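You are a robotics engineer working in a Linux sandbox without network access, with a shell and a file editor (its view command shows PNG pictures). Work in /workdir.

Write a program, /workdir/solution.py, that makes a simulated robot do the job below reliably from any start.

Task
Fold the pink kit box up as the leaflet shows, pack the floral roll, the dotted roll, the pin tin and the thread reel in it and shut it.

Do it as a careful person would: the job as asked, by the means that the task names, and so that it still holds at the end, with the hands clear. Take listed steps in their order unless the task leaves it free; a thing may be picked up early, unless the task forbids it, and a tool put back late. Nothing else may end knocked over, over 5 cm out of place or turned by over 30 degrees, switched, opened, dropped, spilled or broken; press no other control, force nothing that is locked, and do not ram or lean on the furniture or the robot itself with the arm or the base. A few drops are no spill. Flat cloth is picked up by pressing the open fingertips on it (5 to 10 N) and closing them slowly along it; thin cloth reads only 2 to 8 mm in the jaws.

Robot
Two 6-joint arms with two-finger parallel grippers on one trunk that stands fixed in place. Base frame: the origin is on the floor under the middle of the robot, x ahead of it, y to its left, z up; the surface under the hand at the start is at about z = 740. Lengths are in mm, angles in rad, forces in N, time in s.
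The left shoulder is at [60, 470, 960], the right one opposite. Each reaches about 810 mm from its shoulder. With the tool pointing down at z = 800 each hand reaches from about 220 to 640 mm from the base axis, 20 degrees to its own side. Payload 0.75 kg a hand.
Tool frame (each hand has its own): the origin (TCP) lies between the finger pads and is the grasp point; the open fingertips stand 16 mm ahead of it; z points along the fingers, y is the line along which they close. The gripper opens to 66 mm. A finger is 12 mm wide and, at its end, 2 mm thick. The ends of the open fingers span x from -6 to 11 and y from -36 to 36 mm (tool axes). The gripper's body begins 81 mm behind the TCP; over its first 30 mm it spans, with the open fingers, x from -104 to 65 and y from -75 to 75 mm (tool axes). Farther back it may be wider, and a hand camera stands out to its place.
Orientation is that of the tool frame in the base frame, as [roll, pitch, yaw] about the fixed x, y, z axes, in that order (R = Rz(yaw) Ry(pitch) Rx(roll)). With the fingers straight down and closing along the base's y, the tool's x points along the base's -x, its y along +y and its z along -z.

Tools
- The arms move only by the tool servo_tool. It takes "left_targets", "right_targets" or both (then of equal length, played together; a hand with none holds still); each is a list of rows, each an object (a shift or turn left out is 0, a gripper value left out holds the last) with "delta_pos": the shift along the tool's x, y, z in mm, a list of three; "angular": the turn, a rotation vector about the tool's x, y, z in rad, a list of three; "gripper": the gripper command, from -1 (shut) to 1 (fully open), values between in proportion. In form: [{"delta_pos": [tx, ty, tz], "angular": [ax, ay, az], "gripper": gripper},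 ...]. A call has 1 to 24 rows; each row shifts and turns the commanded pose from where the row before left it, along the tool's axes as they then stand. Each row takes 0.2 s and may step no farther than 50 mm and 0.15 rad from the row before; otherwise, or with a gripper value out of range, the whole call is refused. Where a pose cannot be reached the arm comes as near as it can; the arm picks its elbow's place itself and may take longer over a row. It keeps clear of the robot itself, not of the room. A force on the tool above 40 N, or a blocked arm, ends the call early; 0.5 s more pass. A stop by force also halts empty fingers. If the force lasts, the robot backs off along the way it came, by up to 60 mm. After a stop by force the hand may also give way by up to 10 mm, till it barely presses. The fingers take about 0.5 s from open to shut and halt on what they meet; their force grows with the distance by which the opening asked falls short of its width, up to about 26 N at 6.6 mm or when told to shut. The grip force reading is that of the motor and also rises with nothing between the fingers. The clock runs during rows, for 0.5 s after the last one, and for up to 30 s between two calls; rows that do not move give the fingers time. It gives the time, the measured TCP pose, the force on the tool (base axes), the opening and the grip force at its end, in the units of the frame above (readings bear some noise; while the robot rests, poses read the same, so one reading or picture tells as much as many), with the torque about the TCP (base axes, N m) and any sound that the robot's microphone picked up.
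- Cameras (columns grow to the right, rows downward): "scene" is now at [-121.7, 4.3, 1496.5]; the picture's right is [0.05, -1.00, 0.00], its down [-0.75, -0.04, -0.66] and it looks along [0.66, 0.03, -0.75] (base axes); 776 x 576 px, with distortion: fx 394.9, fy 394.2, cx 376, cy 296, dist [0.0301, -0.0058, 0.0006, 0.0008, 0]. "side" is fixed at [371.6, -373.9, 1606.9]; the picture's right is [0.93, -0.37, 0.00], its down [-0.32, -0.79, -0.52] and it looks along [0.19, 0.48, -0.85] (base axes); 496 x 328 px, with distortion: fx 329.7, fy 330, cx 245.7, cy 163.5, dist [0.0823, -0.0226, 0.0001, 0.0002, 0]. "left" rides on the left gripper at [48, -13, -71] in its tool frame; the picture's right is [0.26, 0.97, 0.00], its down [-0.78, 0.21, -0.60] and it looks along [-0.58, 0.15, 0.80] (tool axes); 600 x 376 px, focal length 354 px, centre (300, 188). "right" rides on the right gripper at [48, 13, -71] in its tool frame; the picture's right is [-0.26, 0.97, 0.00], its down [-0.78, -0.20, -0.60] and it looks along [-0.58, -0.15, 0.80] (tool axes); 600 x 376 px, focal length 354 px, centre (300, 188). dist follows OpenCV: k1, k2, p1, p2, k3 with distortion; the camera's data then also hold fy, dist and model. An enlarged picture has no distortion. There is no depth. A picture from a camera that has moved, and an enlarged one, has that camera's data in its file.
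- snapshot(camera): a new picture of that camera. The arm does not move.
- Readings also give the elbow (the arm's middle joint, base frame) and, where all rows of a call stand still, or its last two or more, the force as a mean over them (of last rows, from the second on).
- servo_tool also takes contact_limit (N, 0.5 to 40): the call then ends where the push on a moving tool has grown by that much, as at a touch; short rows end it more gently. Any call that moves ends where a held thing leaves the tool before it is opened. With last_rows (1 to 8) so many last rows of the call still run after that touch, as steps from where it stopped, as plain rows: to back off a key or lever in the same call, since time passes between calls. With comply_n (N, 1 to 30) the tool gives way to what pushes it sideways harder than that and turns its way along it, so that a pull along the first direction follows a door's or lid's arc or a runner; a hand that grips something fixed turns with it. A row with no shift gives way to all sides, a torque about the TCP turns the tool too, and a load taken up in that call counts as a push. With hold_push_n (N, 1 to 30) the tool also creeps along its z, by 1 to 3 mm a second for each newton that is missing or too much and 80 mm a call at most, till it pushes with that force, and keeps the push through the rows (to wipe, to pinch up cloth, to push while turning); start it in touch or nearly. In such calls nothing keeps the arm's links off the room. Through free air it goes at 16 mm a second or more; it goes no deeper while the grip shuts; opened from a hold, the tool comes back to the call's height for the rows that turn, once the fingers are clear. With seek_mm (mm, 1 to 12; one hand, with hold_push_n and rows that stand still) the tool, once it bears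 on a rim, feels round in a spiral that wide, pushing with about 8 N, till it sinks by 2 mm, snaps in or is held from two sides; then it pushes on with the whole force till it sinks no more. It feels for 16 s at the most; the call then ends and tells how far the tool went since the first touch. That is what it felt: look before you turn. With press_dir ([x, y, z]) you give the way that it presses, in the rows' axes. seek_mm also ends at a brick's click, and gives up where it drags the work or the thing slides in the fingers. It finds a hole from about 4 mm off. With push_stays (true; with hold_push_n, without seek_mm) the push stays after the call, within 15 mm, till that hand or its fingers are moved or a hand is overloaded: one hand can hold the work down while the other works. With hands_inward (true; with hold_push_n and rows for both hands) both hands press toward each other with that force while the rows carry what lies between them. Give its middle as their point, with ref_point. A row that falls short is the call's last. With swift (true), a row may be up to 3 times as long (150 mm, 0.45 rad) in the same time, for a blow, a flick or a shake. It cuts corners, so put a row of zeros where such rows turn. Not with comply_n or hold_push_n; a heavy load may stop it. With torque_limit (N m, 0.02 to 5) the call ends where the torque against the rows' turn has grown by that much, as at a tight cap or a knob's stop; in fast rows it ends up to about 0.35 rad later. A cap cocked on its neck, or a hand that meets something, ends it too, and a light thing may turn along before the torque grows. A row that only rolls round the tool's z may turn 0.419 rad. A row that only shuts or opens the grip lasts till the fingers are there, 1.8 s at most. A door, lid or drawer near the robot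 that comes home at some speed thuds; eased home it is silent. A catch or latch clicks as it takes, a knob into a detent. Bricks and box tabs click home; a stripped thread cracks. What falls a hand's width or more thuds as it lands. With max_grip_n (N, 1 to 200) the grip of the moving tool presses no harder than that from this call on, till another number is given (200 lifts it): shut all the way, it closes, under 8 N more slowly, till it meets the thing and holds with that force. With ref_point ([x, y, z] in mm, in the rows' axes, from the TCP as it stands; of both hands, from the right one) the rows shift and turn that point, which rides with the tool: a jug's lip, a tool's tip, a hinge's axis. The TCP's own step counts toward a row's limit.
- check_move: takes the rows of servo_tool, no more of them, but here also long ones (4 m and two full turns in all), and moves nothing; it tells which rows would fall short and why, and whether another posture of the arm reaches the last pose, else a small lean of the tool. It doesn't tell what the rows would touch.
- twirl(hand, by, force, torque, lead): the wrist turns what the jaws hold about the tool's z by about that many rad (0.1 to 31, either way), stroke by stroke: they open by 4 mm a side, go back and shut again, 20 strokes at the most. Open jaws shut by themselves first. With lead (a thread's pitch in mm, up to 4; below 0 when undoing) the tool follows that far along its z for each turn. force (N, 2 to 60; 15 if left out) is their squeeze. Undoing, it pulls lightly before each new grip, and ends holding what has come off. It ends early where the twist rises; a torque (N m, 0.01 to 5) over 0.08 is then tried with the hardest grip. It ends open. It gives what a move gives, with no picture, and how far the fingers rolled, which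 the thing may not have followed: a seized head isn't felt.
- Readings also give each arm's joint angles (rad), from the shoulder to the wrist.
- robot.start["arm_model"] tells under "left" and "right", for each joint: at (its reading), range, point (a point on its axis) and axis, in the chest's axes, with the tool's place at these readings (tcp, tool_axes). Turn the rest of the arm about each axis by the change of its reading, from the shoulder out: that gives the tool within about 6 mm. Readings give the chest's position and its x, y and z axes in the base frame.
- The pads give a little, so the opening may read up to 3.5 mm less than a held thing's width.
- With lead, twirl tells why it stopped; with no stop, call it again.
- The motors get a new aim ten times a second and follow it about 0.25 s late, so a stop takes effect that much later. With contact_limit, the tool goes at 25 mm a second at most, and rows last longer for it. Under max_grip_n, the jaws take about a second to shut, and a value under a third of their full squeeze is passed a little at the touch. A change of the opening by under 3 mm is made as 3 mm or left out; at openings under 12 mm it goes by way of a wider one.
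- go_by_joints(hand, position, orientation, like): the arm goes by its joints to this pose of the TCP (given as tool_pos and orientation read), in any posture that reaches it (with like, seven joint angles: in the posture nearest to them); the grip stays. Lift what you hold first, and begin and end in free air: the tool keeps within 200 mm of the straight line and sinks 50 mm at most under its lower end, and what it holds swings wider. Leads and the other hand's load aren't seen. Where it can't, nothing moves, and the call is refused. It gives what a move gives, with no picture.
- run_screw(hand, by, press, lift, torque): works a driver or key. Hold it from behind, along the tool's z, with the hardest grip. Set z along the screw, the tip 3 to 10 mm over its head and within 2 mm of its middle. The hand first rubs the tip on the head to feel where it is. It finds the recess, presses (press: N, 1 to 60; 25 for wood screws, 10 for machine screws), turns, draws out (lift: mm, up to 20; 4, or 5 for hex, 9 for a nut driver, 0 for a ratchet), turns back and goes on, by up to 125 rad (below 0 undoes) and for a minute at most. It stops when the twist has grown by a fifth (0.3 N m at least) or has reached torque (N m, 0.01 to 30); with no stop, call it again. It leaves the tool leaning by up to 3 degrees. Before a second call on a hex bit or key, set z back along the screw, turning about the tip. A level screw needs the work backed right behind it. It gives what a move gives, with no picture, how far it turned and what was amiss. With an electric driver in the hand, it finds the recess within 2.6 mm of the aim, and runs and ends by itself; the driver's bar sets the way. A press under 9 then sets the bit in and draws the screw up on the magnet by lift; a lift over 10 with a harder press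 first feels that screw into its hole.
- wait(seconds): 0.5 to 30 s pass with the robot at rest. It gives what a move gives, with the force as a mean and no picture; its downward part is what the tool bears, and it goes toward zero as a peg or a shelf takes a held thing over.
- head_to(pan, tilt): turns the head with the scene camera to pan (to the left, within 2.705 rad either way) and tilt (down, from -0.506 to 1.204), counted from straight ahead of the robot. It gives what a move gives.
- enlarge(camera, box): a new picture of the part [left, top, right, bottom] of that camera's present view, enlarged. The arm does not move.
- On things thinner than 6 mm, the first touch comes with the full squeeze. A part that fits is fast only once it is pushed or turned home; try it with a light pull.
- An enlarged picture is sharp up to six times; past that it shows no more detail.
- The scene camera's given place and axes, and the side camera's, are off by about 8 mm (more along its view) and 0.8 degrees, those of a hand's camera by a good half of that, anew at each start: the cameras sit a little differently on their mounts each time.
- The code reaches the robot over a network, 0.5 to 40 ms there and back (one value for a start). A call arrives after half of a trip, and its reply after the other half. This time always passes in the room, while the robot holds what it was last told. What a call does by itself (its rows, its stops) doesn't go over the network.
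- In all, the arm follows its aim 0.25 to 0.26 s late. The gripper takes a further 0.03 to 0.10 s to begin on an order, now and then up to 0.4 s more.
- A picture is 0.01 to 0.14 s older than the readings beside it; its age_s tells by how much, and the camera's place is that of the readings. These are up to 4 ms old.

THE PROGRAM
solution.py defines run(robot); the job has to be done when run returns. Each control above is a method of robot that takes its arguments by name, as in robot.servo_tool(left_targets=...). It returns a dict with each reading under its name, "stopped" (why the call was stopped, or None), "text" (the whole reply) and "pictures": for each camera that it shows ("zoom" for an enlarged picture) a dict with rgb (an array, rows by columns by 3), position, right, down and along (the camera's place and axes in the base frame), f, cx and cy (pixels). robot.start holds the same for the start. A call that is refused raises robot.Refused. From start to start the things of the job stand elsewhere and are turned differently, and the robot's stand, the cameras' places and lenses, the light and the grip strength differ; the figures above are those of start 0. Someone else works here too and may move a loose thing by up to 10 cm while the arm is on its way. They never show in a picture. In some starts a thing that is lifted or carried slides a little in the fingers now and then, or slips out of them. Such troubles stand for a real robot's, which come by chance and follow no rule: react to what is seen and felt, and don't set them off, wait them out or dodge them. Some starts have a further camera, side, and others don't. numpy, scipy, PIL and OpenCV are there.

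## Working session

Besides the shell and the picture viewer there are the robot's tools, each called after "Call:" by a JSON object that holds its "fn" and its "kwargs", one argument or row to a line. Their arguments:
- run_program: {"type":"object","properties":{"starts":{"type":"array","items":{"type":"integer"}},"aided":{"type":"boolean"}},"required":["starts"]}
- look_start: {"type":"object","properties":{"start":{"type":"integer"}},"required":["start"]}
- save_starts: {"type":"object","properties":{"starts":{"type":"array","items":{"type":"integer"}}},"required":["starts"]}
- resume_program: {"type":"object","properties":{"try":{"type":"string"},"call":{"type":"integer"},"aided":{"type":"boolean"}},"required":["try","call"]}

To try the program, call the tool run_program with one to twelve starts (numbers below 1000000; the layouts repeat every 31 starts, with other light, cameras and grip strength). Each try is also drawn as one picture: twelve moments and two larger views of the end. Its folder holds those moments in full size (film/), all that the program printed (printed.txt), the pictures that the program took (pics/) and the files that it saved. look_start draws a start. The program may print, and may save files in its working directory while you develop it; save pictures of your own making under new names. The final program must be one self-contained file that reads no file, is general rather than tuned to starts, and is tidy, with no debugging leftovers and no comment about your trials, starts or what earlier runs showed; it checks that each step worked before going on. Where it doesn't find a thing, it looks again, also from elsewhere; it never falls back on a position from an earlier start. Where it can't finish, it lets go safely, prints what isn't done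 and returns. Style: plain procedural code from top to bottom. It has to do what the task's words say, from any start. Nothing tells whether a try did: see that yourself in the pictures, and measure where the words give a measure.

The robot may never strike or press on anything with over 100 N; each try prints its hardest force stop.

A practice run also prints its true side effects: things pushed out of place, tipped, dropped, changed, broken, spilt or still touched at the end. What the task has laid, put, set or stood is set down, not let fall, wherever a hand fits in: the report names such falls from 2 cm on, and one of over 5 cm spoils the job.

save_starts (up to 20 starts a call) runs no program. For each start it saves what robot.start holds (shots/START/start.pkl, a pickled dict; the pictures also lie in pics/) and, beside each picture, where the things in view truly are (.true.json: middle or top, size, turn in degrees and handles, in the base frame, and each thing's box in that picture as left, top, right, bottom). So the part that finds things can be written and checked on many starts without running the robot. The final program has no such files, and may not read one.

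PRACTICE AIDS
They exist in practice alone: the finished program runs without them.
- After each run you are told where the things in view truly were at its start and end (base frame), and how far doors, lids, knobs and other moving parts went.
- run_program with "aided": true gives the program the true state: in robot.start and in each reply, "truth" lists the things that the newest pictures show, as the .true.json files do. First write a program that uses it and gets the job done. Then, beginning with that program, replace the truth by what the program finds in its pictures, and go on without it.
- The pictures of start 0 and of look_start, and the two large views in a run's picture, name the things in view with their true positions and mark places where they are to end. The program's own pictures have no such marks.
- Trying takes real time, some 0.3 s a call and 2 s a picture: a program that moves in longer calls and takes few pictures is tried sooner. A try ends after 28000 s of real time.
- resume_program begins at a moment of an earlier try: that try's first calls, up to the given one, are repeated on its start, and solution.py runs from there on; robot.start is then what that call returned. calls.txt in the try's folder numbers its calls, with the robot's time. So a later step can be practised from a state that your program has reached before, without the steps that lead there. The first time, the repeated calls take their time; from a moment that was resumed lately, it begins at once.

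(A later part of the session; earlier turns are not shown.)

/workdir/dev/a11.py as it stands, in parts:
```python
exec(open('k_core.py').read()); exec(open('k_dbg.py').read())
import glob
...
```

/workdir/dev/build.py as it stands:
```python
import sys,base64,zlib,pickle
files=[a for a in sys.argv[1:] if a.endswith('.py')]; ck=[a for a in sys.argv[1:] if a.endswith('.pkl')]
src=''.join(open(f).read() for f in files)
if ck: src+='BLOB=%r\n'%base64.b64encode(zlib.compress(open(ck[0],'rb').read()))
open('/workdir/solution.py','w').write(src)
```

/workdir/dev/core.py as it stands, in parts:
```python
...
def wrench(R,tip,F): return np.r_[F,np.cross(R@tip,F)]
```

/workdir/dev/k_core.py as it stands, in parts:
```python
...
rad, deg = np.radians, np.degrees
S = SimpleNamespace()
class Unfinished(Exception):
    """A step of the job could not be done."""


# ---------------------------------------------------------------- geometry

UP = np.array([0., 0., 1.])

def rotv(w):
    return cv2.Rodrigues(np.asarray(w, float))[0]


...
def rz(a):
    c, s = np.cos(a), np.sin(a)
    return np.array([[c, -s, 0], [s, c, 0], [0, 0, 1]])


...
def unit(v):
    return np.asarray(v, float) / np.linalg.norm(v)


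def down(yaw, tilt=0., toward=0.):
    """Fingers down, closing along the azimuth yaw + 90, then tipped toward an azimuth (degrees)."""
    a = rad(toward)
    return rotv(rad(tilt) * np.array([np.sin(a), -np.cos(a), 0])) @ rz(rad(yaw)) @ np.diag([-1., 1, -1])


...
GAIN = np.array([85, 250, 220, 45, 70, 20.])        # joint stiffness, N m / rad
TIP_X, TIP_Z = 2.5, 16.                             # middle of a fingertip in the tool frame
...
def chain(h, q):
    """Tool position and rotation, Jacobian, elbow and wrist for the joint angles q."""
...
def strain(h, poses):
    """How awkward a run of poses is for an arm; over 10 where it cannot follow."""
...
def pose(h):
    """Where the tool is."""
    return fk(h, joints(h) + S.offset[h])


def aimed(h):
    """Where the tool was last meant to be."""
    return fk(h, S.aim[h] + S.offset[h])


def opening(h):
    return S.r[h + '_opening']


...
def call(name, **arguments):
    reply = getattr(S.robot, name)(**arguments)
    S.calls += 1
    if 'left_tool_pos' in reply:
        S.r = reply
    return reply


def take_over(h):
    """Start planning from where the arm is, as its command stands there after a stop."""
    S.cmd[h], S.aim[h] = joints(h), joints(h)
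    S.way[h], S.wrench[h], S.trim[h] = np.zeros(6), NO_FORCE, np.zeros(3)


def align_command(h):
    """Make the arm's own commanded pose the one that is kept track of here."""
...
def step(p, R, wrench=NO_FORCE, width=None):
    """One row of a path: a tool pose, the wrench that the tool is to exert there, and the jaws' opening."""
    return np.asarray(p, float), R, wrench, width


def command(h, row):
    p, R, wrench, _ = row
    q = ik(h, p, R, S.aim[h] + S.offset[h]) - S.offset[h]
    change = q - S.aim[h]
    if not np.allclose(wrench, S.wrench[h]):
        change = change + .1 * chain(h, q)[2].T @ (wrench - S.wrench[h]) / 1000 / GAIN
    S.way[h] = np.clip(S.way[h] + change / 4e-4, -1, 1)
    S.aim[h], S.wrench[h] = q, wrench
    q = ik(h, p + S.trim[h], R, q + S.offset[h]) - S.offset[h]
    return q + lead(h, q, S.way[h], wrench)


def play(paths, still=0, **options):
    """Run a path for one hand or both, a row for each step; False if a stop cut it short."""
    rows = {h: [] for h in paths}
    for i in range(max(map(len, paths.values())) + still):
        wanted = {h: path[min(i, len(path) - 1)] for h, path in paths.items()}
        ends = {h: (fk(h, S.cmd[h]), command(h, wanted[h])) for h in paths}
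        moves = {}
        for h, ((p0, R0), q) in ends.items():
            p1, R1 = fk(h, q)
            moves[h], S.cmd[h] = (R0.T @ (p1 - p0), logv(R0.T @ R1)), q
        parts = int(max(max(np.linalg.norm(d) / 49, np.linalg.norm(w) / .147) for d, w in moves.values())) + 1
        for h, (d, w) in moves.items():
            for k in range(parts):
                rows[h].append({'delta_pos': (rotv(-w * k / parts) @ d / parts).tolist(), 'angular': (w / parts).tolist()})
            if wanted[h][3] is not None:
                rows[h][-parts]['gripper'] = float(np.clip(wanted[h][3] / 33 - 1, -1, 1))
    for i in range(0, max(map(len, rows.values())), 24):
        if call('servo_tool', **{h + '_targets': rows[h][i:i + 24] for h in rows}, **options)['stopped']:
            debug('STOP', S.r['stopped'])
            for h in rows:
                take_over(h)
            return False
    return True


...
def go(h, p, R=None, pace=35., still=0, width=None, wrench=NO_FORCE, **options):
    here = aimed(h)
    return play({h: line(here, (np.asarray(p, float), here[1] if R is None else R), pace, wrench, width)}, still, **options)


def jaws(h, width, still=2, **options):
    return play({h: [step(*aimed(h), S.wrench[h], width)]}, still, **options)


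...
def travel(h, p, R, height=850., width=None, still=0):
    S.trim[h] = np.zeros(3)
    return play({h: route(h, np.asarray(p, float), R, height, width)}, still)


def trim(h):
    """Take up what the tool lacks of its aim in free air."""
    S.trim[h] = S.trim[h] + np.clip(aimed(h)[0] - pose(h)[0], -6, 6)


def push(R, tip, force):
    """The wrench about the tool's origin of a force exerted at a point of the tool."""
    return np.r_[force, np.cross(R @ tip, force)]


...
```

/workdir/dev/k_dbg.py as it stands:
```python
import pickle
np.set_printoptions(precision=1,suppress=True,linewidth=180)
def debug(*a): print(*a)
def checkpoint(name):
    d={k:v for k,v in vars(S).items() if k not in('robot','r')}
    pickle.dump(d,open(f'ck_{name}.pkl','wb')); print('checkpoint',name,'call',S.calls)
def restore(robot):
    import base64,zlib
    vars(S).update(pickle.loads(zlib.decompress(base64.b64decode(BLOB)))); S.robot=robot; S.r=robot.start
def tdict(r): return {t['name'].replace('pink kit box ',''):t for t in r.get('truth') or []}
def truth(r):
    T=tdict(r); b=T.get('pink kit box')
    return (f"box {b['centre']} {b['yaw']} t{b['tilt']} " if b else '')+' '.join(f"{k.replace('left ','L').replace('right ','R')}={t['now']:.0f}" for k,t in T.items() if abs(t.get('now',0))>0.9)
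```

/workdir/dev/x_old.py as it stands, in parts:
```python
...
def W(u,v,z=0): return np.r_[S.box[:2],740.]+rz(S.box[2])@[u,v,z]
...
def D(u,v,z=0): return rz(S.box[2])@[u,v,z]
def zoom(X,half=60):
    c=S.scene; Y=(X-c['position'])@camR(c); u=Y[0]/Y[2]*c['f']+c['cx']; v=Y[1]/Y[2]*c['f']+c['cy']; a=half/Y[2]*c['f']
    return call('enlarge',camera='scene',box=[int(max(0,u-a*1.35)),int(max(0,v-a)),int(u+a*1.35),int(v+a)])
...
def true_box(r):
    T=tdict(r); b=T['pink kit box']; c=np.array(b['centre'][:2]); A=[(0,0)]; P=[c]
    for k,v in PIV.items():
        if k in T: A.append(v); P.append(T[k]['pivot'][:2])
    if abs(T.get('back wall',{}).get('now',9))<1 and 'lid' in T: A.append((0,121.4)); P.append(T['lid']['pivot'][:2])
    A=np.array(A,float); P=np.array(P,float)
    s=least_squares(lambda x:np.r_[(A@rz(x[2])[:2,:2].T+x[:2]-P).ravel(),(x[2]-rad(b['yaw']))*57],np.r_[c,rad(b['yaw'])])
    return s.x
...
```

Call:
{"fn": "resume_program", "kwargs": {
  "try": "runs/019_start23",
  "call": 39,
  "aided": true
}}

```text
start 23: the program ran to its end; ended at 138 s after 48 calls; force stops 0; side effects: none; picture: runs/025_start23/film.png
truly, at the start (base frame, mm): pink kit box middle [433.0, 218.0, 741.0], turned -5.0 degrees; floral roll middle [382.0, -68.0, 754.0], turned -16.0 degrees; pink kit box inside top [433.0, 220.0, 743.0], turned -5.0 degrees; dotted roll middle [484.0, -190.0, 754.0], turned 75.0 degrees; pin tin middle [279.0, -169.0, 750.0], turned -100.0 degrees; thread reel middle [299.0, -107.0, 757.0], turned 174.0 degrees; pink kit box left front ear middle [301.0, 127.0, 741.0], turned to -0.0 degrees (shut 90.0, open 0.0); pink kit box inner wall middle [421.0, 68.0, 741.0], turned to 0.0 degrees (shut 90.0, open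 0.0); pink kit box left side middle [309.0, 228.0, 741.0], turned to 0.0 degrees (shut 90.0, open 0.0); pink kit box wall top middle [423.0, 94.0, 741.0], turned to -0.0 degrees (shut 90.0, open 0.0); pink kit box front wall middle [425.0, 119.0, 741.0], turned to -0.0 degrees (shut 90.0, open 0.0); pink kit box left back ear middle [317.0, 327.0, 741.0], turned to 0.0 degrees (shut 90.0, open 0.0); pink kit box right front ear middle [548.0, 107.0, 741.0], turned to -0.0 degrees (shut 90.0, open 0.0); pink kit box back wall middle [440.0, 317.0, 741.0], turned to -0.0 degrees (shut 90.0, open 0.0)
truly, at the end (base frame, mm): pink kit box middle [435.0, 217.0, 742.0], turned -4.0 degrees; floral roll middle [382.0, -68.0, 754.0], turned -16.0 degrees; pink kit box inside top [436.0, 219.0, 743.0], turned -4.0 degrees; dotted roll middle [484.0, -190.0, 754.0], turned 75.0 degrees; pin tin middle [279.0, -169.0, 750.0], turned -100.0 degrees; thread reel middle [299.0, -107.0, 757.0], turned 174.0 degrees; pink kit box left lid wing middle [336.0, 421.0, 744.0], turned to 9.9 degrees (shut 90.0, open 0.0); pink kit box left back ear middle [319.0, 325.0, 742.0], turned to 0.0 degrees (shut 90.0, open 0.0); pink kit box lid middle [450.0, 410.0, 741.0], turned to 0.1 degrees (shut 90.0, open 0.0); pink kit box lid flap middle [456.0, 499.0, 742.0], turned to 1.7 degrees (shut 90.0, open 0.0); pink kit box back wall middle [443.0, 316.0, 742.0], turned to -0.1 degrees (shut 90.0, open 0.0); pink kit box left side middle [312.0, 226.0, 742.0], turned to 0.1 degrees (shut 90.0, open 0.0); pink kit box right lid wing middle [564.0, 404.0, 742.0], turned to 0.1 degrees (shut 90.0, open 0.0); pink kit box right back ear middle [566.0, 306.0, 742.0], turned to 0.0 degrees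 (shut 90.0, open 0.0); pink kit box left front ear middle [304.0, 125.0, 742.0], turned to 0.0 degrees (shut 90.0, open 0.0); pink kit box right side middle [559.0, 208.0, 742.0], turned to 0.0 degrees (shut 90.0, open 0.0)
truly, parts that move: pink kit box left front ear turns from 90 (shut) to 0 (open) degrees: -0 at the start, -0 to -0 on the way, 0 at the end; pink kit box inner wall turns from 90 (shut) to 0 (open) degrees: 0 at the start, 0 to 0 on the way, -0 at the end; pink kit box left side turns from 90 (shut) to 0 (open) degrees: 0 at the start, 0 to 0.9 on the way, 0.1 at the end; pink kit box wall top turns from 90 (shut) to 0 (open) degrees: -0 at the start, -0 to -0 on the way, -0 at the end; pink kit box front wall turns from 90 (shut) to 0 (open) degrees: -0 at the start, -0 to 0.1 on the way, 0.1 at the end; pink kit box left back ear turns from 90 (shut) to 0 (open) degrees: 0 at the start, 0 to 0 on the way, 0 at the end; pink kit box right front ear turns from 90 (shut) to 0 (open) degrees: -0 at the start, -0 to -0 on the way, -0 at the end; pink kit box back wall turns from 90 (shut) to 0 (open) degrees: -0 at the start, -0.1 to -0 on the way, -0.1 at the end
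left side cost 1.2
   outer t-7.6 w65.7 g0 l3 s-3 z21 I(1.9 0.9 7.1) 
   inner t-0.2 w65.9 g0 l-3 s3 z26 I(-3.6 0.5 1.2) 
   t0 -2.3 t-2.3 w65.7 g0 l-2 s4 z10 I(-3.6 0.1 0.9) 
   closed t-1.6 w59.9 g7 l9 s-2 z28 I(-2.5 0.1 0.8) 
   squeezed t-2.1 w55.3 g5 l-1 s2 z7 I(0.5 0.5 1.0) 
   lift t7.6 w62.9 g0 l10 s-3 z22 I(-2.4 0.3 0.5) 
   lift t15.8 w53.6 g0 l6 s-2 z20 I(-1.1 0.3 0.6) 
   *lift t27.9 w52.8 g0 l8 s-1 z21 I(-1.1 0.4 0.4)  
after box [435.0, 218.0, 742.0] -5.0 t0 
flap cost 0.7
   outer t-8.1 w55.9 g0 l-1 s1 z9 I(0.4 -1.6 5.4) 
   inner t0.0 w56.2 g0 l-1 s1 z22 I(-2.7 -1.6 0.0) 
   t0 -2.4 t-2.4 w55.9 g0 l1 s4 z21 I(-2.6 -1.6 -0.2) 
   closed t-2.1 w52.1 g8 l5 s-6 z11 I(-2.9 -1.7 0.1) 
   squeezed t-2.5 w51.9 g17 l1 s3 z19 I(-2.9 -1.7 -0.0) 
   lift t6.8 w49.8 g9 l4 s-6 z10 I(-1.8 -2.1 -0.0) 
   lift t15.7 w45.8 g0 l3 s-0 z22 I(-1.8 -2.0 -0.2) 
   *lift t27.4 w45.2 g0 l4 s3 z20 I(-1.8 -1.6 -0.5)  lid flap=2
after box [436.0, 217.0, 742.0] -4.0 t0 lid flap=2
left wing cost 1.5
   outer t-7.6 w56.8 g0 l1 s-0 z14 I(1.2 -0.4 5.0) 
   inner t-0.0 w57.6 g2 l-3 s-1 z21 I(-0.9 0.1 0.1) 
   t0 -2.5 t-2.1 w57.4 g1 l-5 s1 z5 I(-0.5 0.2 -0.1) 
   closed t-1.6 w50.7 g7 l7 s2 z19 I(0.9 0.2 -0.1) 
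   squeezed t-1.8 w47.3 g9 l-2 s1 z10 I(3.7 0.5 -0.1) 
   lift t7.3 w46.9 g6 l7 s0 z19 I(3.5 0.3 -0.2) 
   lift t16.3 w46.2 g4 l9 s2 z19 I(3.3 0.3 -0.6) 
   *lift t28.4 w43.3 g0 l10 s0 z22 I(3.4 0.4 -0.5)  Llid wing=10 lid flap=2
after box [435.0, 217.0, 742.0] -4.0 t0 Llid wing=10 lid flap=2
```

```bash
cd /workdir; sed -n 38,58p runs/025_start23/calls.txt | cut -c1-330
```

```text
38 64.1 s snapshot
39 70.4 s servo_tool
40 74.5 s servo_tool
41 75.7 s servo_tool
42 77.0 s servo_tool
43 78.3 s servo_tool
44 79.6 s servo_tool
45 81.0 s servo_tool
46 83.2 s servo_tool
47 84.1 s servo_tool
48 85.0 s servo_tool
49 86.5 s servo_tool
50 87.8 s servo_tool
51 89.2 s servo_tool
52 89.2 s enlarge
53 91.0 s servo_tool
54 93.1 s servo_tool
55 93.1 s enlarge
56 97.6 s servo_tool
57 98.8 s servo_tool
58 100.1 s servo_tool
```

```bash
cd /workdir/dev; python3 - <<'E'
s=open('k_core.py').read()
s=s.replace("""    if not np.allclose(wrench, S.wrench[h]):
        change = change + .1 * chain(h, q)[2].T @ (wrench - S.wrench[h]) / 1000 / GAIN
    S.way[h] = np.clip(S.way[h] + change / 4e-4, -1, 1)
""","""    if wrench.any():
        S.way[h] = np.clip(np.clip(chain(h, q)[2].T @ wrench / 1000, -1, 1) + change / .002, -1, 1)
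    else:
        S.way[h] = np.clip(S.way[h] + change / 4e-4, -1, 1)
""")
open('k_core.py','w').write(s)
E
cat > e20.py <<'E'
def study(h, H, n, L, name, d=11, skew=0, P=22, lat=5, N=14, up=0, sq=8, top=(11,)):
    out = D(*n); axis = np.cross(out, UP); az = deg(np.arctan2(out[1], out[0]))
    foot = W(*H, 3) - out * d; foot0 = foot.copy()
    cost, s = min((strain(h, [(foot + 16 * UP, rotv(axis * rad(t)) @ down(az - 90 * s + skew)) for t in (0, -4, 15, 33)]), s) for s in (1, -1))
    R0 = down(az - 90 * s + skew); c=np.cos(rad(skew))
    tip = lambda t, w: np.array([TIP_X, -s * (w / 2 + (2.5 if t > 0 else 0)), TIP_Z])
    def way(t, w, width=None, z=0, k=1, l=lat):
        R = rotv(axis * rad(t)) @ R0
        return step(foot + z * UP - out * (2.5 if t > 0 else 0) - R @ tip(t, w), R, push(R, tip(t, w), (-P * UP - l * out) * k), width)
    def now():
        p, R = pose(h); w = opening(h); t = deg(np.arcsin(R[:, 2] @ out))
        return p + R @ tip(t, w) + out * (2.5 if t > 0 else 0), t, w
    log=[]
    def show():
        I, t, w = now(); I = I - foot0; f = -np.array(S.r[h + '_force'])
        log.append('[t%.1f w%.1f g%.0f l%.0f z%.0f I%.1f]' % (t, w, S.r[h + '_gripper_force'], -f @ out, -f[2], I @ out))
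    w = min(65, (L + d + 5)/c); t0 = -deg(np.arcsin((3 - up) / (w*c + 2.5)))
    travel(h, *way(t0, w, z=20)[:2], height=775, width=w); go(h, *way(t0, w, z=5)[:2], pace=12, still=1); trim(h)
    play({h: [way(t0, w, z=2, k=0), way(t0, w, k=.3, l=0), way(t0, w, k=.6, l=0)]}, still=1)
    foot[2] = now()[0][2]; S.trim[h][2] = 0
    play({h: [way(t0, w, l=0), way(t0, w), way(t0, (L + d)/c, (L + d)/c-4)]}, still=4, max_grip_n=7); show(); w0 = opening(h)
    play({h: [way(t0 + 1, w0), way(t0 + 2, w0, w0 - sq)]}, still=2, max_grip_n=N); show()
    play({h: [way(t, w0-1) for t in np.linspace(t0+2,top[0],6)[1:]]}); show()
    r=call('snapshot',camera=h); a=tdict(r).get(name,{}).get('now',-1); b=S.box; t=top[0]
    play({h: [way(t, w, w,l=0), way(t, w, k=.5,l=0), way(t, w, k=0), way(t, w, z=8, k=0), way(t0, w, z=20, k=0)]})
    r=zoom(W(0,100,0),200); S.box=true_box(r)+S.dbox
    print(f'{name[-4:]} sk{skew} P{P} lat{lat} N{N} up{up}',*log,'a=%.0f'%a,'mv%.0f'%(-(S.box-b)[:2]@out[:2]))
def run(robot):
    restore(robot); h='left'
    for kw in (dict(),dict(skew=15),dict(up=-.7),dict(lat=8,N=12),dict(lat=2,N=16,P=24),dict(skew=-15,up=-.7)):
        study(h,(-101.5,10),(-1,0),45.7,'left side',**kw)
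        study(h,(0,264.7),(0,1),36.8,'lid flap',**kw)
        study(h,(97.3,205),(1,0),37.7,'right lid wing',**kw)
E
python3 build.py k_core.py k_dbg.py vis1.py x_old.py e20.py ck23.pkl
```

```text
(no output)
```

Call:
{"fn": "resume_program", "kwargs": {
  "try": "runs/019_start23",
  "call": 39,
  "aided": true
}}

```text
start 23: the program ran to its end; ended at 302 s after 162 calls; force stops 1, the hardest at 44 N; side effects: none; picture: runs/026_start23/film.png
truly, at the start (base frame, mm): pink kit box middle [433.0, 218.0, 741.0], turned -5.0 degrees; floral roll middle [382.0, -68.0, 754.0], turned -16.0 degrees; pink kit box inside top [433.0, 220.0, 743.0], turned -5.0 degrees; dotted roll middle [484.0, -190.0, 754.0], turned 75.0 degrees; pin tin middle [279.0, -169.0, 750.0], turned -100.0 degrees; thread reel middle [299.0, -107.0, 757.0], turned 174.0 degrees; pink kit box left front ear middle [301.0, 127.0, 741.0], turned to -0.0 degrees (shut 90.0, open 0.0); pink kit box inner wall middle [421.0, 68.0, 741.0], turned to 0.0 degrees (shut 90.0, open 0.0); pink kit box left side middle [309.0, 228.0, 741.0], turned to 0.0 degrees (shut 90.0, open 0.0); pink kit box wall top middle [423.0, 94.0, 741.0], turned to -0.0 degrees (shut 90.0, open 0.0); pink kit box front wall middle [425.0, 119.0, 741.0], turned to -0.0 degrees (shut 90.0, open 0.0); pink kit box left back ear middle [317.0, 327.0, 741.0], turned to 0.0 degrees (shut 90.0, open 0.0); pink kit box right front ear middle [548.0, 107.0, 741.0], turned to -0.0 degrees (shut 90.0, open 0.0); pink kit box back wall middle [440.0, 317.0, 741.0], turned to -0.0 degrees (shut 90.0, open 0.0)
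truly, at the end (base frame, mm): pink kit box middle [421.0, 185.0, 742.0], turned 1.0 degrees; floral roll middle [382.0, -68.0, 754.0], turned -16.0 degrees; pink kit box inside top [421.0, 187.0, 743.0], turned 1.0 degrees; dotted roll middle [484.0, -190.0, 754.0], turned 75.0 degrees; pin tin middle [279.0, -169.0, 750.0], turned -100.0 degrees; thread reel middle [299.0, -107.0, 757.0], turned 174.0 degrees; pink kit box right lid wing middle [532.0, 383.0, 743.0], turned to 4.0 degrees (shut 90.0, open 0.0); pink kit box right back ear middle [543.0, 286.0, 742.0], turned to 0.0 degrees (shut 90.0, open 0.0); pink kit box lid middle [418.0, 378.0, 741.0], turned to 0.0 degrees (shut 90.0, open 0.0); pink kit box lid flap middle [416.0, 468.0, 742.0], turned to 1.5 degrees (shut 90.0, open 0.0); pink kit box back wall middle [419.0, 284.0, 742.0], turned to -0.0 degrees (shut 90.0, open 0.0); pink kit box right side middle [545.0, 187.0, 742.0], turned to 0.0 degrees (shut 90.0, open 0.0); pink kit box left lid wing middle [304.0, 379.0, 742.0], turned to 0.1 degrees (shut 90.0, open 0.0); pink kit box left back ear middle [295.0, 281.0, 742.0], turned to 0.0 degrees (shut 90.0, open 0.0); pink kit box right front ear middle [547.0, 85.0, 742.0], turned to 0.0 degrees (shut 90.0, open 0.0); kit box leaflet middle [778.0, 159.0, 873.0], turned -90.0 degrees
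truly, parts that move: pink kit box left front ear turns from 90 (shut) to 0 (open) degrees: -0 at the start, -0 to -0 on the way, -0 at the end; pink kit box inner wall turns from 90 (shut) to 0 (open) degrees: 0 at the start, 0 to 0 on the way, 0 at the end; pink kit box left side turns from 90 (shut) to 0 (open) degrees: 0 at the start, 0 to 17.2 on the way, 2.2 at the end; pink kit box wall top turns from 90 (shut) to 0 (open) degrees: -0 at the start, -0 to -0 on the way, 0 at the end; pink kit box front wall turns from 90 (shut) to 0 (open) degrees: -0 at the start, -0 to 0.1 on the way, 0 at the end; pink kit box left back ear turns from 90 (shut) to 0 (open) degrees: 0 at the start, 0 to 0 on the way, 0 at the end; pink kit box right front ear turns from 90 (shut) to 0 (open) degrees: -0 at the start, -0 to -0 on the way, 0 at the end; pink kit box back wall turns from 90 (shut) to 0 (open) degrees: -0 at the start, -0.1 to -0 on the way, -0 at the end
side sk0 P22 lat5 N14 up0 [t-2.6 w54.1 g3 l5 z28 I1.8] [t-0.5 w53.8 g12 l5 z25 I1.7] [t11.0 w53.0 g11 l11 z24 I1.7] a=17 mv2
flap sk0 P22 lat5 N14 up0 [t-2.9 w52.4 g5 l7 z26 I1.1] [t-1.4 w47.5 g10 l5 z30 I1.3] [t10.7 w43.3 g0 l4 z24 I1.3] a=0 mv0
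wing sk0 P22 lat5 N14 up0 [t-3.3 w46.9 g6 l3 z26 I0.3] [t-1.3 w46.5 g12 l6 z27 I-0.2] [t10.2 w46.0 g12 l11 z14 I-2.6] a=18 mv3
STOP stopped in row 1 (left hand): the force on the tool passed its limit at 44 N (the readings are from after the stop); the commanded pose is now the measured one
side sk15 P22 lat5 N14 up0 [t-1.9 w55.3 g0 l10 z29 I3.5] [t0.0 w54.5 g13 l12 z33 I3.1] [t11.5 w52.8 g12 l14 z28 I1.5] a=16 mv6
flap sk15 P22 lat5 N14 up0 [t-3.2 w49.6 g5 l10 z18 I4.6] [t-1.9 w47.5 g11 l7 z16 I2.7] [t9.8 w41.6 g0 l5 z17 I-0.8] a=0 mv9
wing sk15 P22 lat5 N14 up0 [t-2.8 w48.8 g9 l8 z18 I-0.2] [t-1.3 w47.3 g12 l4 z20 I-2.9] [t10.3 w46.2 g12 l10 z12 I-5.6] a=18 mv8
side sk0 P22 lat5 N14 up-0.7 [t-3.1 w53.6 g2 l3 z17 I7.9] [t-1.5 w46.4 g3 l3 z13 I6.8] [t10.3 w44.5 g0 l6 z9 I4.6] a=2 mv8
flap sk0 P22 lat5 N14 up-0.7 [t-3.7 w44.8 g5 l10 z16 I7.9] [t-2.7 w39.7 g10 l6 z20 I1.1] [t9.8 w39.0 g7 l5 z16 I-1.1] a=15 mv13
wing sk0 P22 lat5 N14 up-0.7 [t-3.3 w46.9 g5 l7 z19 I1.1] [t-1.9 w44.8 g12 l8 z20 I-2.2] [t10.0 w43.9 g12 l9 z11 I-6.0] a=19 mv7
side sk0 P22 lat8 N12 up0 [t-2.9 w54.3 g2 l7 z16 I5.2] [t-1.7 w48.8 g9 l5 z11 I1.2] [t9.4 w45.6 g0 l6 z7 I-1.4] a=2 mv9
flap sk0 P22 lat8 N12 up0 [t-3.5 w48.8 g4 l11 z16 I2.0] [t-2.2 w44.8 g13 l7 z19 I-2.7] [t9.3 w43.3 g8 l5 z17 I-4.2] a=15 mv10
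wing sk0 P22 lat8 N12 up0 [t-3.3 w47.3 g9 l6 z18 I-4.3] [t-2.0 w46.5 g10 l6 z20 I-7.9] [t9.6 w45.4 g10 l10 z12 I-11.0] a=19 mv8
side sk0 P24 lat2 N16 up0 [t-2.8 w52.1 g1 l0 z17 I5.3] [t-0.7 w49.4 g16 l3 z18 I6.9] [t10.8 w47.5 g10 l8 z18 I7.9] a=17 mv2
flap sk0 P24 lat2 N16 up0 [t-3.2 w48.6 g6 l4 z18 I2.2] [t-1.5 w47.9 g13 l4 z18 I2.7] [t10.1 w44.3 g9 l5 z16 I3.7] a=17 mv2
wing sk0 P24 lat2 N16 up0 [t-2.2 w46.7 g9 l3 z20 I-0.2] [t-0.5 w44.6 g16 l6 z20 I-0.5] [t10.6 w41.2 g9 l10 z12 I-2.7] a=19 mv8
side sk-15 P22 lat5 N14 up-0.7 [t-3.1 w55.9 g4 l6 z19 I8.2] [t-1.6 w50.0 g6 l3 z16 I8.2] [t10.3 w49.2 g3 l8 z12 I5.8] a=15 mv7
flap sk-15 P22 lat5 N14 up-0.7 [t-4.0 w50.5 g5 l7 z12 I2.8] [t-2.5 w44.8 g8 l7 z16 I3.2] [t9.8 w43.7 g0 l1 z13 I1.4] a=4 mv9
wing sk-15 P22 lat5 N14 up-0.7 [t-3.3 w49.6 g6 l11 z18 I-2.4] [t-1.9 w47.3 g13 l3 z17 I-4.3] [t10.0 w43.9 g8 l8 z10 I-6.7] a=20 mv11
```

```bash
cd /workdir/dev
python3 - <<'E'
s=open('k_core.py').read()
s=s.replace('''    """A step of the job could not be done."""
''','''    """A step of the job could not be done."""


class Stopped(Exception):
    """The robot ended a motion early."""
''')
s=s.replace('''a row for each step; False if a stop cut it short."""''','''a row for each step."""''')
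s=s.replace('''                take_over(h)
            return False
    return True
''','''                take_over(h)
            raise Stopped(S.r['stopped'])
''')
open('k_core.py','w').write(s)
E
cat > k_fold.py <<'E'
# ---------------------------------------------------------------- folding with one hand

PRESS = 20.         # N with which the inner fingertip holds the card down
STROKE = 28.        # degrees that the hand tips in one stroke


def heading(az):
    return np.array([np.cos(rad(az)), np.sin(rad(az)), 0])


def inner_tip(side, w, t):
    return np.array([TIP_X, -side * (w / 2 + (2.5 if t > 0 else 0)), TIP_Z])


def stance(side, foot, az, t, w, press=0., pull=0., width=None):
    """The hand stands on its inner fingertip at foot. The other finger is w further out along the azimuth az and raised by tipping t."""
    R, tip = down(az - 90 * side, t, az), inner_tip(side, w, t)
    return step(foot - heading(az) * (2.5 if t > 0 else 0) - R @ tip, R, push(R, tip, -press * UP - pull * heading(az)), width)


def footing(h, side, az, t):
    """Where the inner fingertip stands."""
    p, R = pose(h)
    return p + R @ inner_tip(side, opening(h), t) + heading(az) * (2.5 if t > 0 else 0)


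def easier_side(h, foot, stances):
    """Which finger should be the inner one, for a list of (az, t, w)."""
    cost, side = min((strain(h, [stance(s, foot, *x) for x in stances]), s) for s in (1, -1))
    debug('   strain %.1f' % cost)
    return side


def stand_on(h, side, foot, az, t, w, press):
    """Bring the inner fingertip down on the card and load it; returns where it stands."""
    travel(h, *stance(side, foot + 62 * UP, az, t, w)[:2], height=835, width=w)
    go(h, *stance(side, foot + 5 * UP, az, t, w)[:2], pace=16, still=1)
    trim(h)
    play({h: [stance(side, foot + 2 * UP, az, t, w), stance(side, foot, az, t, w, 6), stance(side, foot, az, t, w, 11)]}, 1)
    foot = np.r_[foot[:2], footing(h, side, az, t)[2]]
    S.trim[h][2] = 0
    return foot


def back_off(h):
    """After a stop: let go, rise, and find the arm's command again."""
    for _ in range(3):
        try:
            jaws(h, min(66, opening(h) + 25))
            go(h, aimed(h)[0] + 75 * UP, pace=15)
            break
        except Stopped:
            pass
    align_command(h)


def edge_from_foot(length, d, a, t):
    """A panel's outer edge at the angle a, from the inner fingertip: along the jaws, and up the fingers."""
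    a, t = rad(a), rad(t)
    x, z = length * np.cos(a) + 1.5 * np.sin(a) + d, length * np.sin(a) - 1.5 * np.cos(a) - 1.5
    return x * np.cos(t) + z * np.sin(t), z * np.cos(t) - x * np.sin(t)


def ratchet(h, hinge, az, length, a, goal, spring, d=11., name=''):
    """Fold a panel up from the angle a toward goal, in strokes.

    One fingertip holds the card down d inside the crease. The other finger bites on the panel's edge and lifts it
    as the hand tips. In the last stroke the jaws close till the panel lies against that finger."""
    angles = np.arange(0, 135, .5)
    wide, last_tilt = min(65, length + d + 6), goal + spring - 87
    level = -deg(np.arcsin((3.3 if a < 3 else 2) / (wide + 2.5)))
    foot = hinge - heading(az) * d
    side = easier_side(h, foot, [(az, t, wide) for t in (0, level, 15, max(STROKE, last_tilt))])
    foot = stand_on(h, side, foot, az, level, wide, PRESS)
    at = lambda t, w, width=None, pull=0, press=PRESS: stance(side, foot, az, t, w, press, pull, width)
    for stroke in range(6):
        w = edge_from_foot(length, d, a, level)[0]
        pull = 5 if a < 20 else 2
        closing = [at(level, x, x) for x in np.arange(wide, w + 3, -4)]
        play({h: closing + [at(level, w, None, pull), at(level, w, w - 7, pull)]}, 4, max_grip_n=7)
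        show(h, 'bite a=%.0f w=%.1f' % (a, w), side, foot, az)
        if stroke and a > 20:
            a = angles[20:][np.argmin(abs(edge_from_foot(length, d, angles[20:], level)[0] - opening(h)))]
        else:
            d += np.clip(opening(h) - w, -4, 4)
        last = a > 52
        tilts = np.linspace(level, last_tilt if last else STROKE, 11)[1:]
        depth = edge_from_foot(length, d, a, level)[1]
        held = [angles[np.argmin(abs(edge_from_foot(length, d, angles, t)[1] - depth) + 99 * (angles > t + 75))] for t in tilts]
        spans = [edge_from_foot(length, d, x, t)[0] for x, t in zip(held, tilts)]
        if a < 3:
            w = opening(h)
            play({h: [at(level + 1, w, None, pull), at(level + 2, w, w - 9, pull)]}, 2, max_grip_n=15)
            show(h, 'squeeze', side, foot, az)
            play({h: [at(t, x, None, pull) for t, x in zip(tilts, spans)]})
        else:
            path = [at(t, x, max(12, x - 8), pull) for t, x in zip(tilts, spans)]
            if last:
                flat = edge_from_foot(length, d, last_tilt + 87, last_tilt)[0]
                path += [at(last_tilt, x, max(12, x - 8), pull) for x in np.arange(spans[-1] - 3, flat, -3)]
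                path += [at(last_tilt, flat, 0)] * 4
            play({h: path}, 1, max_grip_n=15)
        show(h, '*stroke a=%.0f w=%.1f' % (held[-1], spans[-1]), side, foot, az)
        t = tilts[-1]
        foot = np.r_[footing(h, side, az, t)[:2], foot[2]]
        S.trim[h] = np.zeros(3)
        if last or S.r[h + '_gripper_force'] < 3 or held[-1] - spring > goal:
            break
        if a < 20:
            d += np.clip(opening(h) + 1 - spans[-1], -6, 3)
        a, level = held[-1] - spring, -deg(np.arcsin(2 / (wide + 2.5)))
        play({h: [at(t, x, x) for x in np.linspace(opening(h), wide, int((wide - opening(h)) / 5) + 2)[1:]]
              + [at(x, wide) for x in np.linspace(t, level, 7)[1:]]})
    w = min(wide, opening(h) + 35)
    release = [at(t, x, x) for x in np.linspace(opening(h), w, int((w - opening(h)) / 5) + 2)[1:]] + [at(t, w, press=8), at(t, w, press=0)]
    away = [stance(side, foot + z * UP - heading(az) * x, az, t, w) for x, z in ((0, 4), (4, 10), (8, 25), (10, 45), (10, 65))]
    play({h: release + away})


E
cat > x_dbg2.py <<'E'
def show(h, tag, side, foot, az):
    p, R = pose(h); out = heading(az); t = deg(np.arcsin(R[:, 2] @ out)); I = footing(h, side, az, t) - foot; f = -np.array(S.r[h + '_force'])
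    print('   %s | t%.1f w%.1f g%.0f l%.0f z%.0f I(%.1f %.1f)' % (tag, t, opening(h), S.r[h + '_gripper_force'], -f @ out, -f[2], I @ out, I[2]), truth(zoom(foot + 20 * UP, 70)).split(' t')[-1][2:] if tag[0] == '*' and getattr(S,'peek',0) else '')
def look(at=(0,0,20),half=130):
    r=zoom(W(*at),half); T=tdict(r)
    if 'pink kit box' not in T: r=zoom(W(0,0,20),130); S.ang.update({k:t['now'] for k,t in T.items() if 'now' in t})
    S.box=true_box(r)+S.dbox; S.ang.update({k:t['now'] for k,t in tdict(r).items() if 'now' in t})
def state(): return 'box %.0f %.0f %.1f '%(*(S.box-S.dbox)[:2],deg(S.box[2]))+' '.join(f"{k.replace('left ','L').replace('right ','R')}={a:.0f}" for k,a in S.ang.items() if abs(a)>.9)
def drag(h,at,goal):
    b=S.box.copy(); p=W(*at,3); n=int(max(np.linalg.norm(goal[:2]-b[:2])/15,abs(goal[2]-b[2])/.08))+1
    R=down(deg(b[2])); tip=np.array([TIP_X,0,TIP_Z]); travel(h,p-R@tip+5*UP,R,width=66); trim(h)
    path=[step(p-R@tip,R,push(R,tip,-F*UP)) for F in (0,5,10)]
    for t in np.arange(1,n+1)/n:
        x=b+(goal-b)*t; R=down(deg(x[2])); P=np.r_[x[:2],740]+rz(x[2])@[*at,3]; path.append(step(P-R@tip,R,push(R,tip,-10*UP+4.5*unit(np.r_[(goal-b)[:2],0]))))
    play({h:path},2); play({h:[step(P-R@tip,R),step(P-R@tip+10*UP,R),step(P-R@tip+50*UP,R)]}); S.box=goal.copy()
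def fold(name,H,n,L,goal,tol=2.5,d=11,tries=6):
    h='left'
    for k in range(tries):
        a=S.ang.get(name,0)
        if a>goal-tol: return
        print(name,'from',a)
        try: ratchet(h,W(*H,3),deg(S.box[2]+np.arctan2(n[1],n[0])),L,a,goal,S.spring,d)
        except Stopped: back_off(h)
        look((H[0]*.6,H[1]*.7,20),140); print('  ->',state())
        if a>60 and S.ang[name]>60: S.spring+=goal-S.ang[name]
E
cat > e21.py <<'E'
def run(robot):
    restore(robot); h='left'; S.spring=17; S.peek=1
    drag(h,(0,40),np.array([410,200,0.])+S.dbox); look(); print(state())
    fold('left side',(-101.5,0),(-1,0),45.7,88)
    fold('right side',(101.5,10),(1,0),45.7,88)
    checkpoint('sides')
E
python3 build.py k_core.py k_dbg.py vis1.py x_old.py k_fold.py x_dbg2.py e21.py ck23.pkl
```

```text
(no output)
```

Call:
{"fn": "resume_program", "kwargs": {
  "try": "runs/019_start23",
  "call": 39,
  "aided": true
}}

```text
start 23: the program ran to its end; ended at 390 s after 175 calls; force stops 1, the hardest at 40 N; side effects: none; picture: runs/027_start23/film.png
truly, at the start (base frame, mm): pink kit box middle [433.0, 218.0, 741.0], turned -5.0 degrees; floral roll middle [382.0, -68.0, 754.0], turned -16.0 degrees; pink kit box inside top [433.0, 220.0, 743.0], turned -5.0 degrees; dotted roll middle [484.0, -190.0, 754.0], turned 75.0 degrees; pin tin middle [279.0, -169.0, 750.0], turned -100.0 degrees; thread reel middle [299.0, -107.0, 757.0], turned 174.0 degrees; pink kit box left front ear middle [301.0, 127.0, 741.0], turned to -0.0 degrees (shut 90.0, open 0.0); pink kit box inner wall middle [421.0, 68.0, 741.0], turned to 0.0 degrees (shut 90.0, open 0.0); pink kit box left side middle [309.0, 228.0, 741.0], turned to 0.0 degrees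 (shut 90.0, open 0.0); pink kit box wall top middle [423.0, 94.0, 741.0], turned to -0.0 degrees (shut 90.0, open 0.0); pink kit box front wall middle [425.0, 119.0, 741.0], turned to -0.0 degrees (shut 90.0, open 0.0); pink kit box left back ear middle [317.0, 327.0, 741.0], turned to 0.0 degrees (shut 90.0, open 0.0); pink kit box right front ear middle [548.0, 107.0, 741.0], turned to -0.0 degrees (shut 90.0, open 0.0); pink kit box back wall middle [440.0, 317.0, 741.0], turned to -0.0 degrees (shut 90.0, open 0.0)
truly, at the end (base frame, mm): pink kit box middle [342.0, 222.0, 742.0], turned -7.0 degrees; floral roll middle [382.0, -68.0, 754.0], turned -16.0 degrees; pink kit box inside top [342.0, 223.0, 743.0], turned -7.0 degrees; dotted roll middle [484.0, -190.0, 754.0], turned 75.0 degrees; pin tin middle [279.0, -169.0, 750.0], turned -100.0 degrees; thread reel middle [299.0, -107.0, 757.0], turned 174.0 degrees; pink kit box right side middle [463.0, 206.0, 752.0], turned to 28.2 degrees (shut 90.0, open 0.0); pink kit box right back ear middle [475.0, 304.0, 752.0], turned to 0.1 degrees (shut 90.0, open 0.0); pink kit box right front ear middle [449.0, 105.0, 752.0], turned to 0.0 degrees (shut 90.0, open 0.0); pink kit box back wall middle [355.0, 320.0, 742.0], turned to 0.0 degrees (shut 90.0, open 0.0); pink kit box front wall middle [329.0, 123.0, 742.0], turned to 0.2 degrees (shut 90.0, open 0.0); pink kit box wall top middle [326.0, 98.0, 742.0], turned to -0.0 degrees (shut 90.0, open 0.0); pink kit box inner wall middle [323.0, 72.0, 742.0], turned to -0.0 degrees (shut 90.0, open 0.0); pink kit box right lid wing middle [480.0, 402.0, 742.0], turned to 0.1 degrees (shut 90.0, open 0.0); pink kit box lid middle [367.0, 413.0, 742.0], turned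 to -0.1 degrees (shut 90.0, open 0.0); pink kit box left side middle [225.0, 237.0, 757.0], turned to 43.8 degrees (shut 90.0, open 0.0)
truly, parts that move: pink kit box left front ear turns from 90 (shut) to 0 (open) degrees: -0 at the start, -0 to 0.1 on the way, 0.1 at the end; pink kit box inner wall turns from 90 (shut) to 0 (open) degrees: 0 at the start, 0 to 0 on the way, -0 at the end; pink kit box left side turns from 90 (shut) to 0 (open) degrees: 0 at the start, 0 to 87.4 on the way, 43.8 at the end; pink kit box wall top turns from 90 (shut) to 0 (open) degrees: -0 at the start, -0 to -0 on the way, -0 at the end; pink kit box front wall turns from 90 (shut) to 0 (open) degrees: -0 at the start, -0 to 0.2 on the way, 0.2 at the end; pink kit box left back ear turns from 90 (shut) to 0 (open) degrees: 0 at the start, 0 to 0 on the way, 0 at the end; pink kit box right front ear turns from 90 (shut) to 0 (open) degrees: -0 at the start, -0 to -0 on the way, 0 at the end; pink kit box back wall turns from 90 (shut) to 0 (open) degrees: -0 at the start, -0 to 0.1 on the way, 0 at the end
de=82
  -> box 416 205 -7.7 Lside=39
left side from 39.2
   strain 1.2
   bite a=39 w=46.5 | t-1.6 w40.1 g0 l3 z26 I(3.4 0.1) 
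   *stroke a=74 w=38.0 | t27.7 w28.3 g0 l4 z23 I(3.5 -0.4) Lside=85
  -> box 416 205 -8.0 Lside=42
left side from 41.9
   strain 1.2
   bite a=42 w=45.1 | t-2.0 w37.8 g3 l2 z23 I(2.6 -0.0) 
   *stroke a=78 w=36.3 | t27.3 w27.6 g0 l4 z21 I(2.9 -0.7) Lside=87
  -> box 414 205 -8.2 Lside=45
right side from 0.0
   strain 1.2
   bite a=0 w=56.8 | t-2.9 w56.0 g8 l5 z22 I(-0.5 0.2) 
   squeeze | t-1.2 w55.9 g13 l9 z20 I(-0.6 0.5) 
   *stroke a=38 w=53.6 | t27.1 w47.3 g0 l9 z12 I(-2.3 -0.6) Lside=44
  -> box 405 207 -8.2 Lside=44
right side from 0.1
   strain 1.2
   bite a=0 w=56.8 | t-2.8 w56.0 g9 l7 z21 I(-0.1 0.1) 
   squeeze | t-1.5 w54.0 g14 l10 z22 I(-1.2 0.2) 
   *stroke a=38 w=53.6 | t26.9 w45.8 g0 l9 z12 I(-2.7 -0.4) Rside=2 Lside=44
  -> box 393 210 -8.3 Lside=44 Rside=2
right side from 1.9
   strain 1.2
   bite a=2 w=56.7 | t-2.9 w55.5 g7 l3 z21 I(0.4 -0.1) 
   squeeze | t-1.5 w53.4 g13 l6 z20 I(-0.6 0.0) 
   *stroke a=39 w=53.1 | t26.7 w46.2 g0 l7 z12 I(-4.7 -0.5) Rside=6 Lside=44
  -> box 379 212 -7.8 Lside=44 Rside=6
right side from 5.8
   strain 1.2
   bite a=6 w=56.5 | t-2.1 w56.6 g9 l7 z22 I(-2.3 -0.0) 
   *stroke a=42 w=53.7 | t27.3 w48.5 g5 l4 z27 I(-2.6 -0.4) Rside=39 Lside=44
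   bite a=26 w=48.2 | t-2.3 w48.8 g6 l1 z25 I(-2.1 -0.1) 
   *stroke a=58 w=45.5 | t27.4 w40.1 g7 l3 z23 I(-0.0 -0.1) Rside=45 Lside=44
   bite a=42 w=41.2 | t-2.4 w40.7 g9 l3 z26 I(-1.3 -0.5) 
   *stroke a=78 w=35.9 | t27.6 w39.3 g14 l2 z25 I(-1.7 0.0) Rside=48 Lside=44
   bite a=61 w=29.2 | t-1.3 w40.1 g8 l9 z23 I(-2.2 0.0) 
   *stroke a=79 w=35.3 | t27.7 w39.0 g14 l1 z23 I(-2.2 -0.0) Rside=49 Lside=44
   bite a=62 w=28.5 | t-1.2 w39.9 g5 l4 z19 I(-1.8 -0.1) 
   *stroke a=80 w=35.0 | t27.6 w38.6 g13 l0 z25 I(-1.8 -0.1) Rside=50 Lside=44
   bite a=62 w=28.1 | t-1.1 w39.5 g9 l5 z20 I(-1.0 -0.1) 
   *stroke a=80 w=34.4 | t28.1 w38.2 g13 l2 z27 I(-0.6 -0.2) Rside=52 Lside=44
  -> box 359 218 -8.0 Lside=44 Rside=22
right side from 22.1
   strain 1.2
   bite a=22 w=53.4 | t-1.6 w51.5 g7 l-0 z25 I(0.0 0.1) 
   *stroke a=58 w=47.6 | t27.5 w40.5 g2 l4 z23 I(1.2 -0.7) Rside=55 Lside=44
  -> box 351 220 -7.8 Lside=44 Rside=26
right side from 26.1
   strain 1.2
   bite a=26 w=52.1 | t-1.8 w49.6 g9 l2 z25 I(0.4 0.0) 
   *stroke a=62 w=45.7 | t27.8 w38.8 g0 l3 z21 I(1.3 -0.4) Rside=58 Lside=44
  -> box 342 222 -7.8 Lside=44 Rside=28
checkpoint sides call 214
```

```bash
cd /workdir; head -48 runs/027_start23/printed.txt
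```

```text
box 420 207 -5.0 
left side from 0.0
   strain 1.2
   bite a=0 w=56.8 | t-2.8 w53.8 g9 l6 z22 I(1.3 -0.1) 
   squeeze | t-0.6 w53.6 g12 l9 z26 I(1.4 -0.1) 
   *stroke a=36 w=51.8 | t28.1 w49.4 g12 l12 z25 I(2.8 -0.4) Lside=37
   bite a=19 w=49.9 | t-2.0 w50.5 g9 l3 z19 I(-1.1 -0.3) 
   *stroke a=54 w=47.5 | t27.7 w42.8 g10 l9 z23 I(3.9 -0.6) Lside=44
   bite a=36 w=40.3 | t-1.5 w40.9 g7 l3 z22 I(2.1 -0.1) 
   *stroke a=67 w=38.8 | t27.9 w40.1 g14 l4 z26 I(1.8 -0.4) Lside=47
   bite a=50 w=33.0 | t-1.3 w40.5 g9 l5 z22 I(0.8 -0.2) 
   *stroke a=68 w=38.3 | t27.6 w39.5 g15 l4 z24 I(0.8 -0.5) Lside=48
   bite a=51 w=32.3 | t-1.1 w40.1 g6 l5 z24 I(1.0 -0.3) 
   *stroke a=69 w=37.8 | t27.5 w39.1 g15 l3 z23 I(0.8 -0.5) Lside=50
   bite a=52 w=31.7 | t-1.1 w39.5 g9 l5 z24 I(1.1 -0.2) 
   *stroke a=70 w=37.1 | t27.6 w38.8 g14 l5 z26 I(0.7 -0.6) Lside=51
  -> box 418 206 -6.4 Lside=23
left side from 22.9
   strain 1.2
   bite a=23 w=53.2 | t-1.7 w49.2 g6 l-0 z21 I(1.9 0.1) 
   *stroke a=58 w=46.0 | t28.0 w40.9 g6 l3 z22 I(6.5 -0.5) Lside=57
   bite a=40 w=41.9 | t-1.3 w42.6 g4 l3 z22 I(1.1 -0.3) 
   *stroke a=74 w=38.0 | t28.1 w36.7 g15 l8 z25 I(4.7 -0.4) Lside=56
STOP stopped in row 4 (left hand): the force on the tool passed its limit at 40 N (the readings are from after the stop); the commanded pose is now the measured one
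  -> box 418 206 -6.5 Lside=25
left side from 25.2
   strain 1.2
   bite a=25 w=52.5 | t-1.9 w48.1 g6 l1 z25 I(1.5 -0.2) 
   *stroke a=60 w=45.2 | t28.1 w41.0 g8 l7 z26 I(4.6 -0.7) Lside=61
   bite a=42 w=40.8 | t-1.5 w43.3 g8 l3 z24 I(1.1 -0.1) 
   *stroke a=72 w=39.1 | t27.9 w35.0 g10 l5 z24 I(5.6 -0.4) Lside=61
   bite a=56 w=33.0 | t-1.5 w36.7 g7 l5 z29 I(0.4 -0.2) 
   *stroke a=86 w=31.0 | t27.5 w34.8 g15 l8 z26 I(0.5 -0.5) Lside=61
   bite a=69 w=23.5 | t-1.0 w36.9 g9 l9 z32 I(-0.2 -0.4) 
   *stroke a=86 w=31.0 | t27.6 w35.0 g15 l6 z26 I(0.1 -0.5) Lside=60
   bite a=69 w=23.5 | t-1.2 w36.3 g8 l9 z26 I(-0.1 -0.2) 
   *stroke a=88 w=30.0 | t27.5 w35.0 g13 l6 z28 I(-0.4 -0.6) Lside=60
   bite a=70 w=22.4 | t-1.1 w35.9 g8 l9 z26 I(-0.6 -0.1) 
   *stroke a=88 w=29.6 | t27.5 w33.1 g12 l4 z27 I(-0.4 -0.7) Lside=65
  -> box 418 205 -7.5 Lside=34
left side from 33.5
   strain 1.2
   bite a=34 w=49.2 | t-2.0 w43.7 g6 l2 z23 I(2.0 0.1) 
   *stroke a=68 w=41.2 | t27.2 w31.7 g0 l3 z21 I(2.2 -0.5) Lside=82
  -> box 416 205 -7.7 Lside=39
left side from 39.2
   strain 1.2
   bite a=39 w=46.5 | t-1.6 w40.1 g0 l3 z26 I(3.4 0.1) 
```

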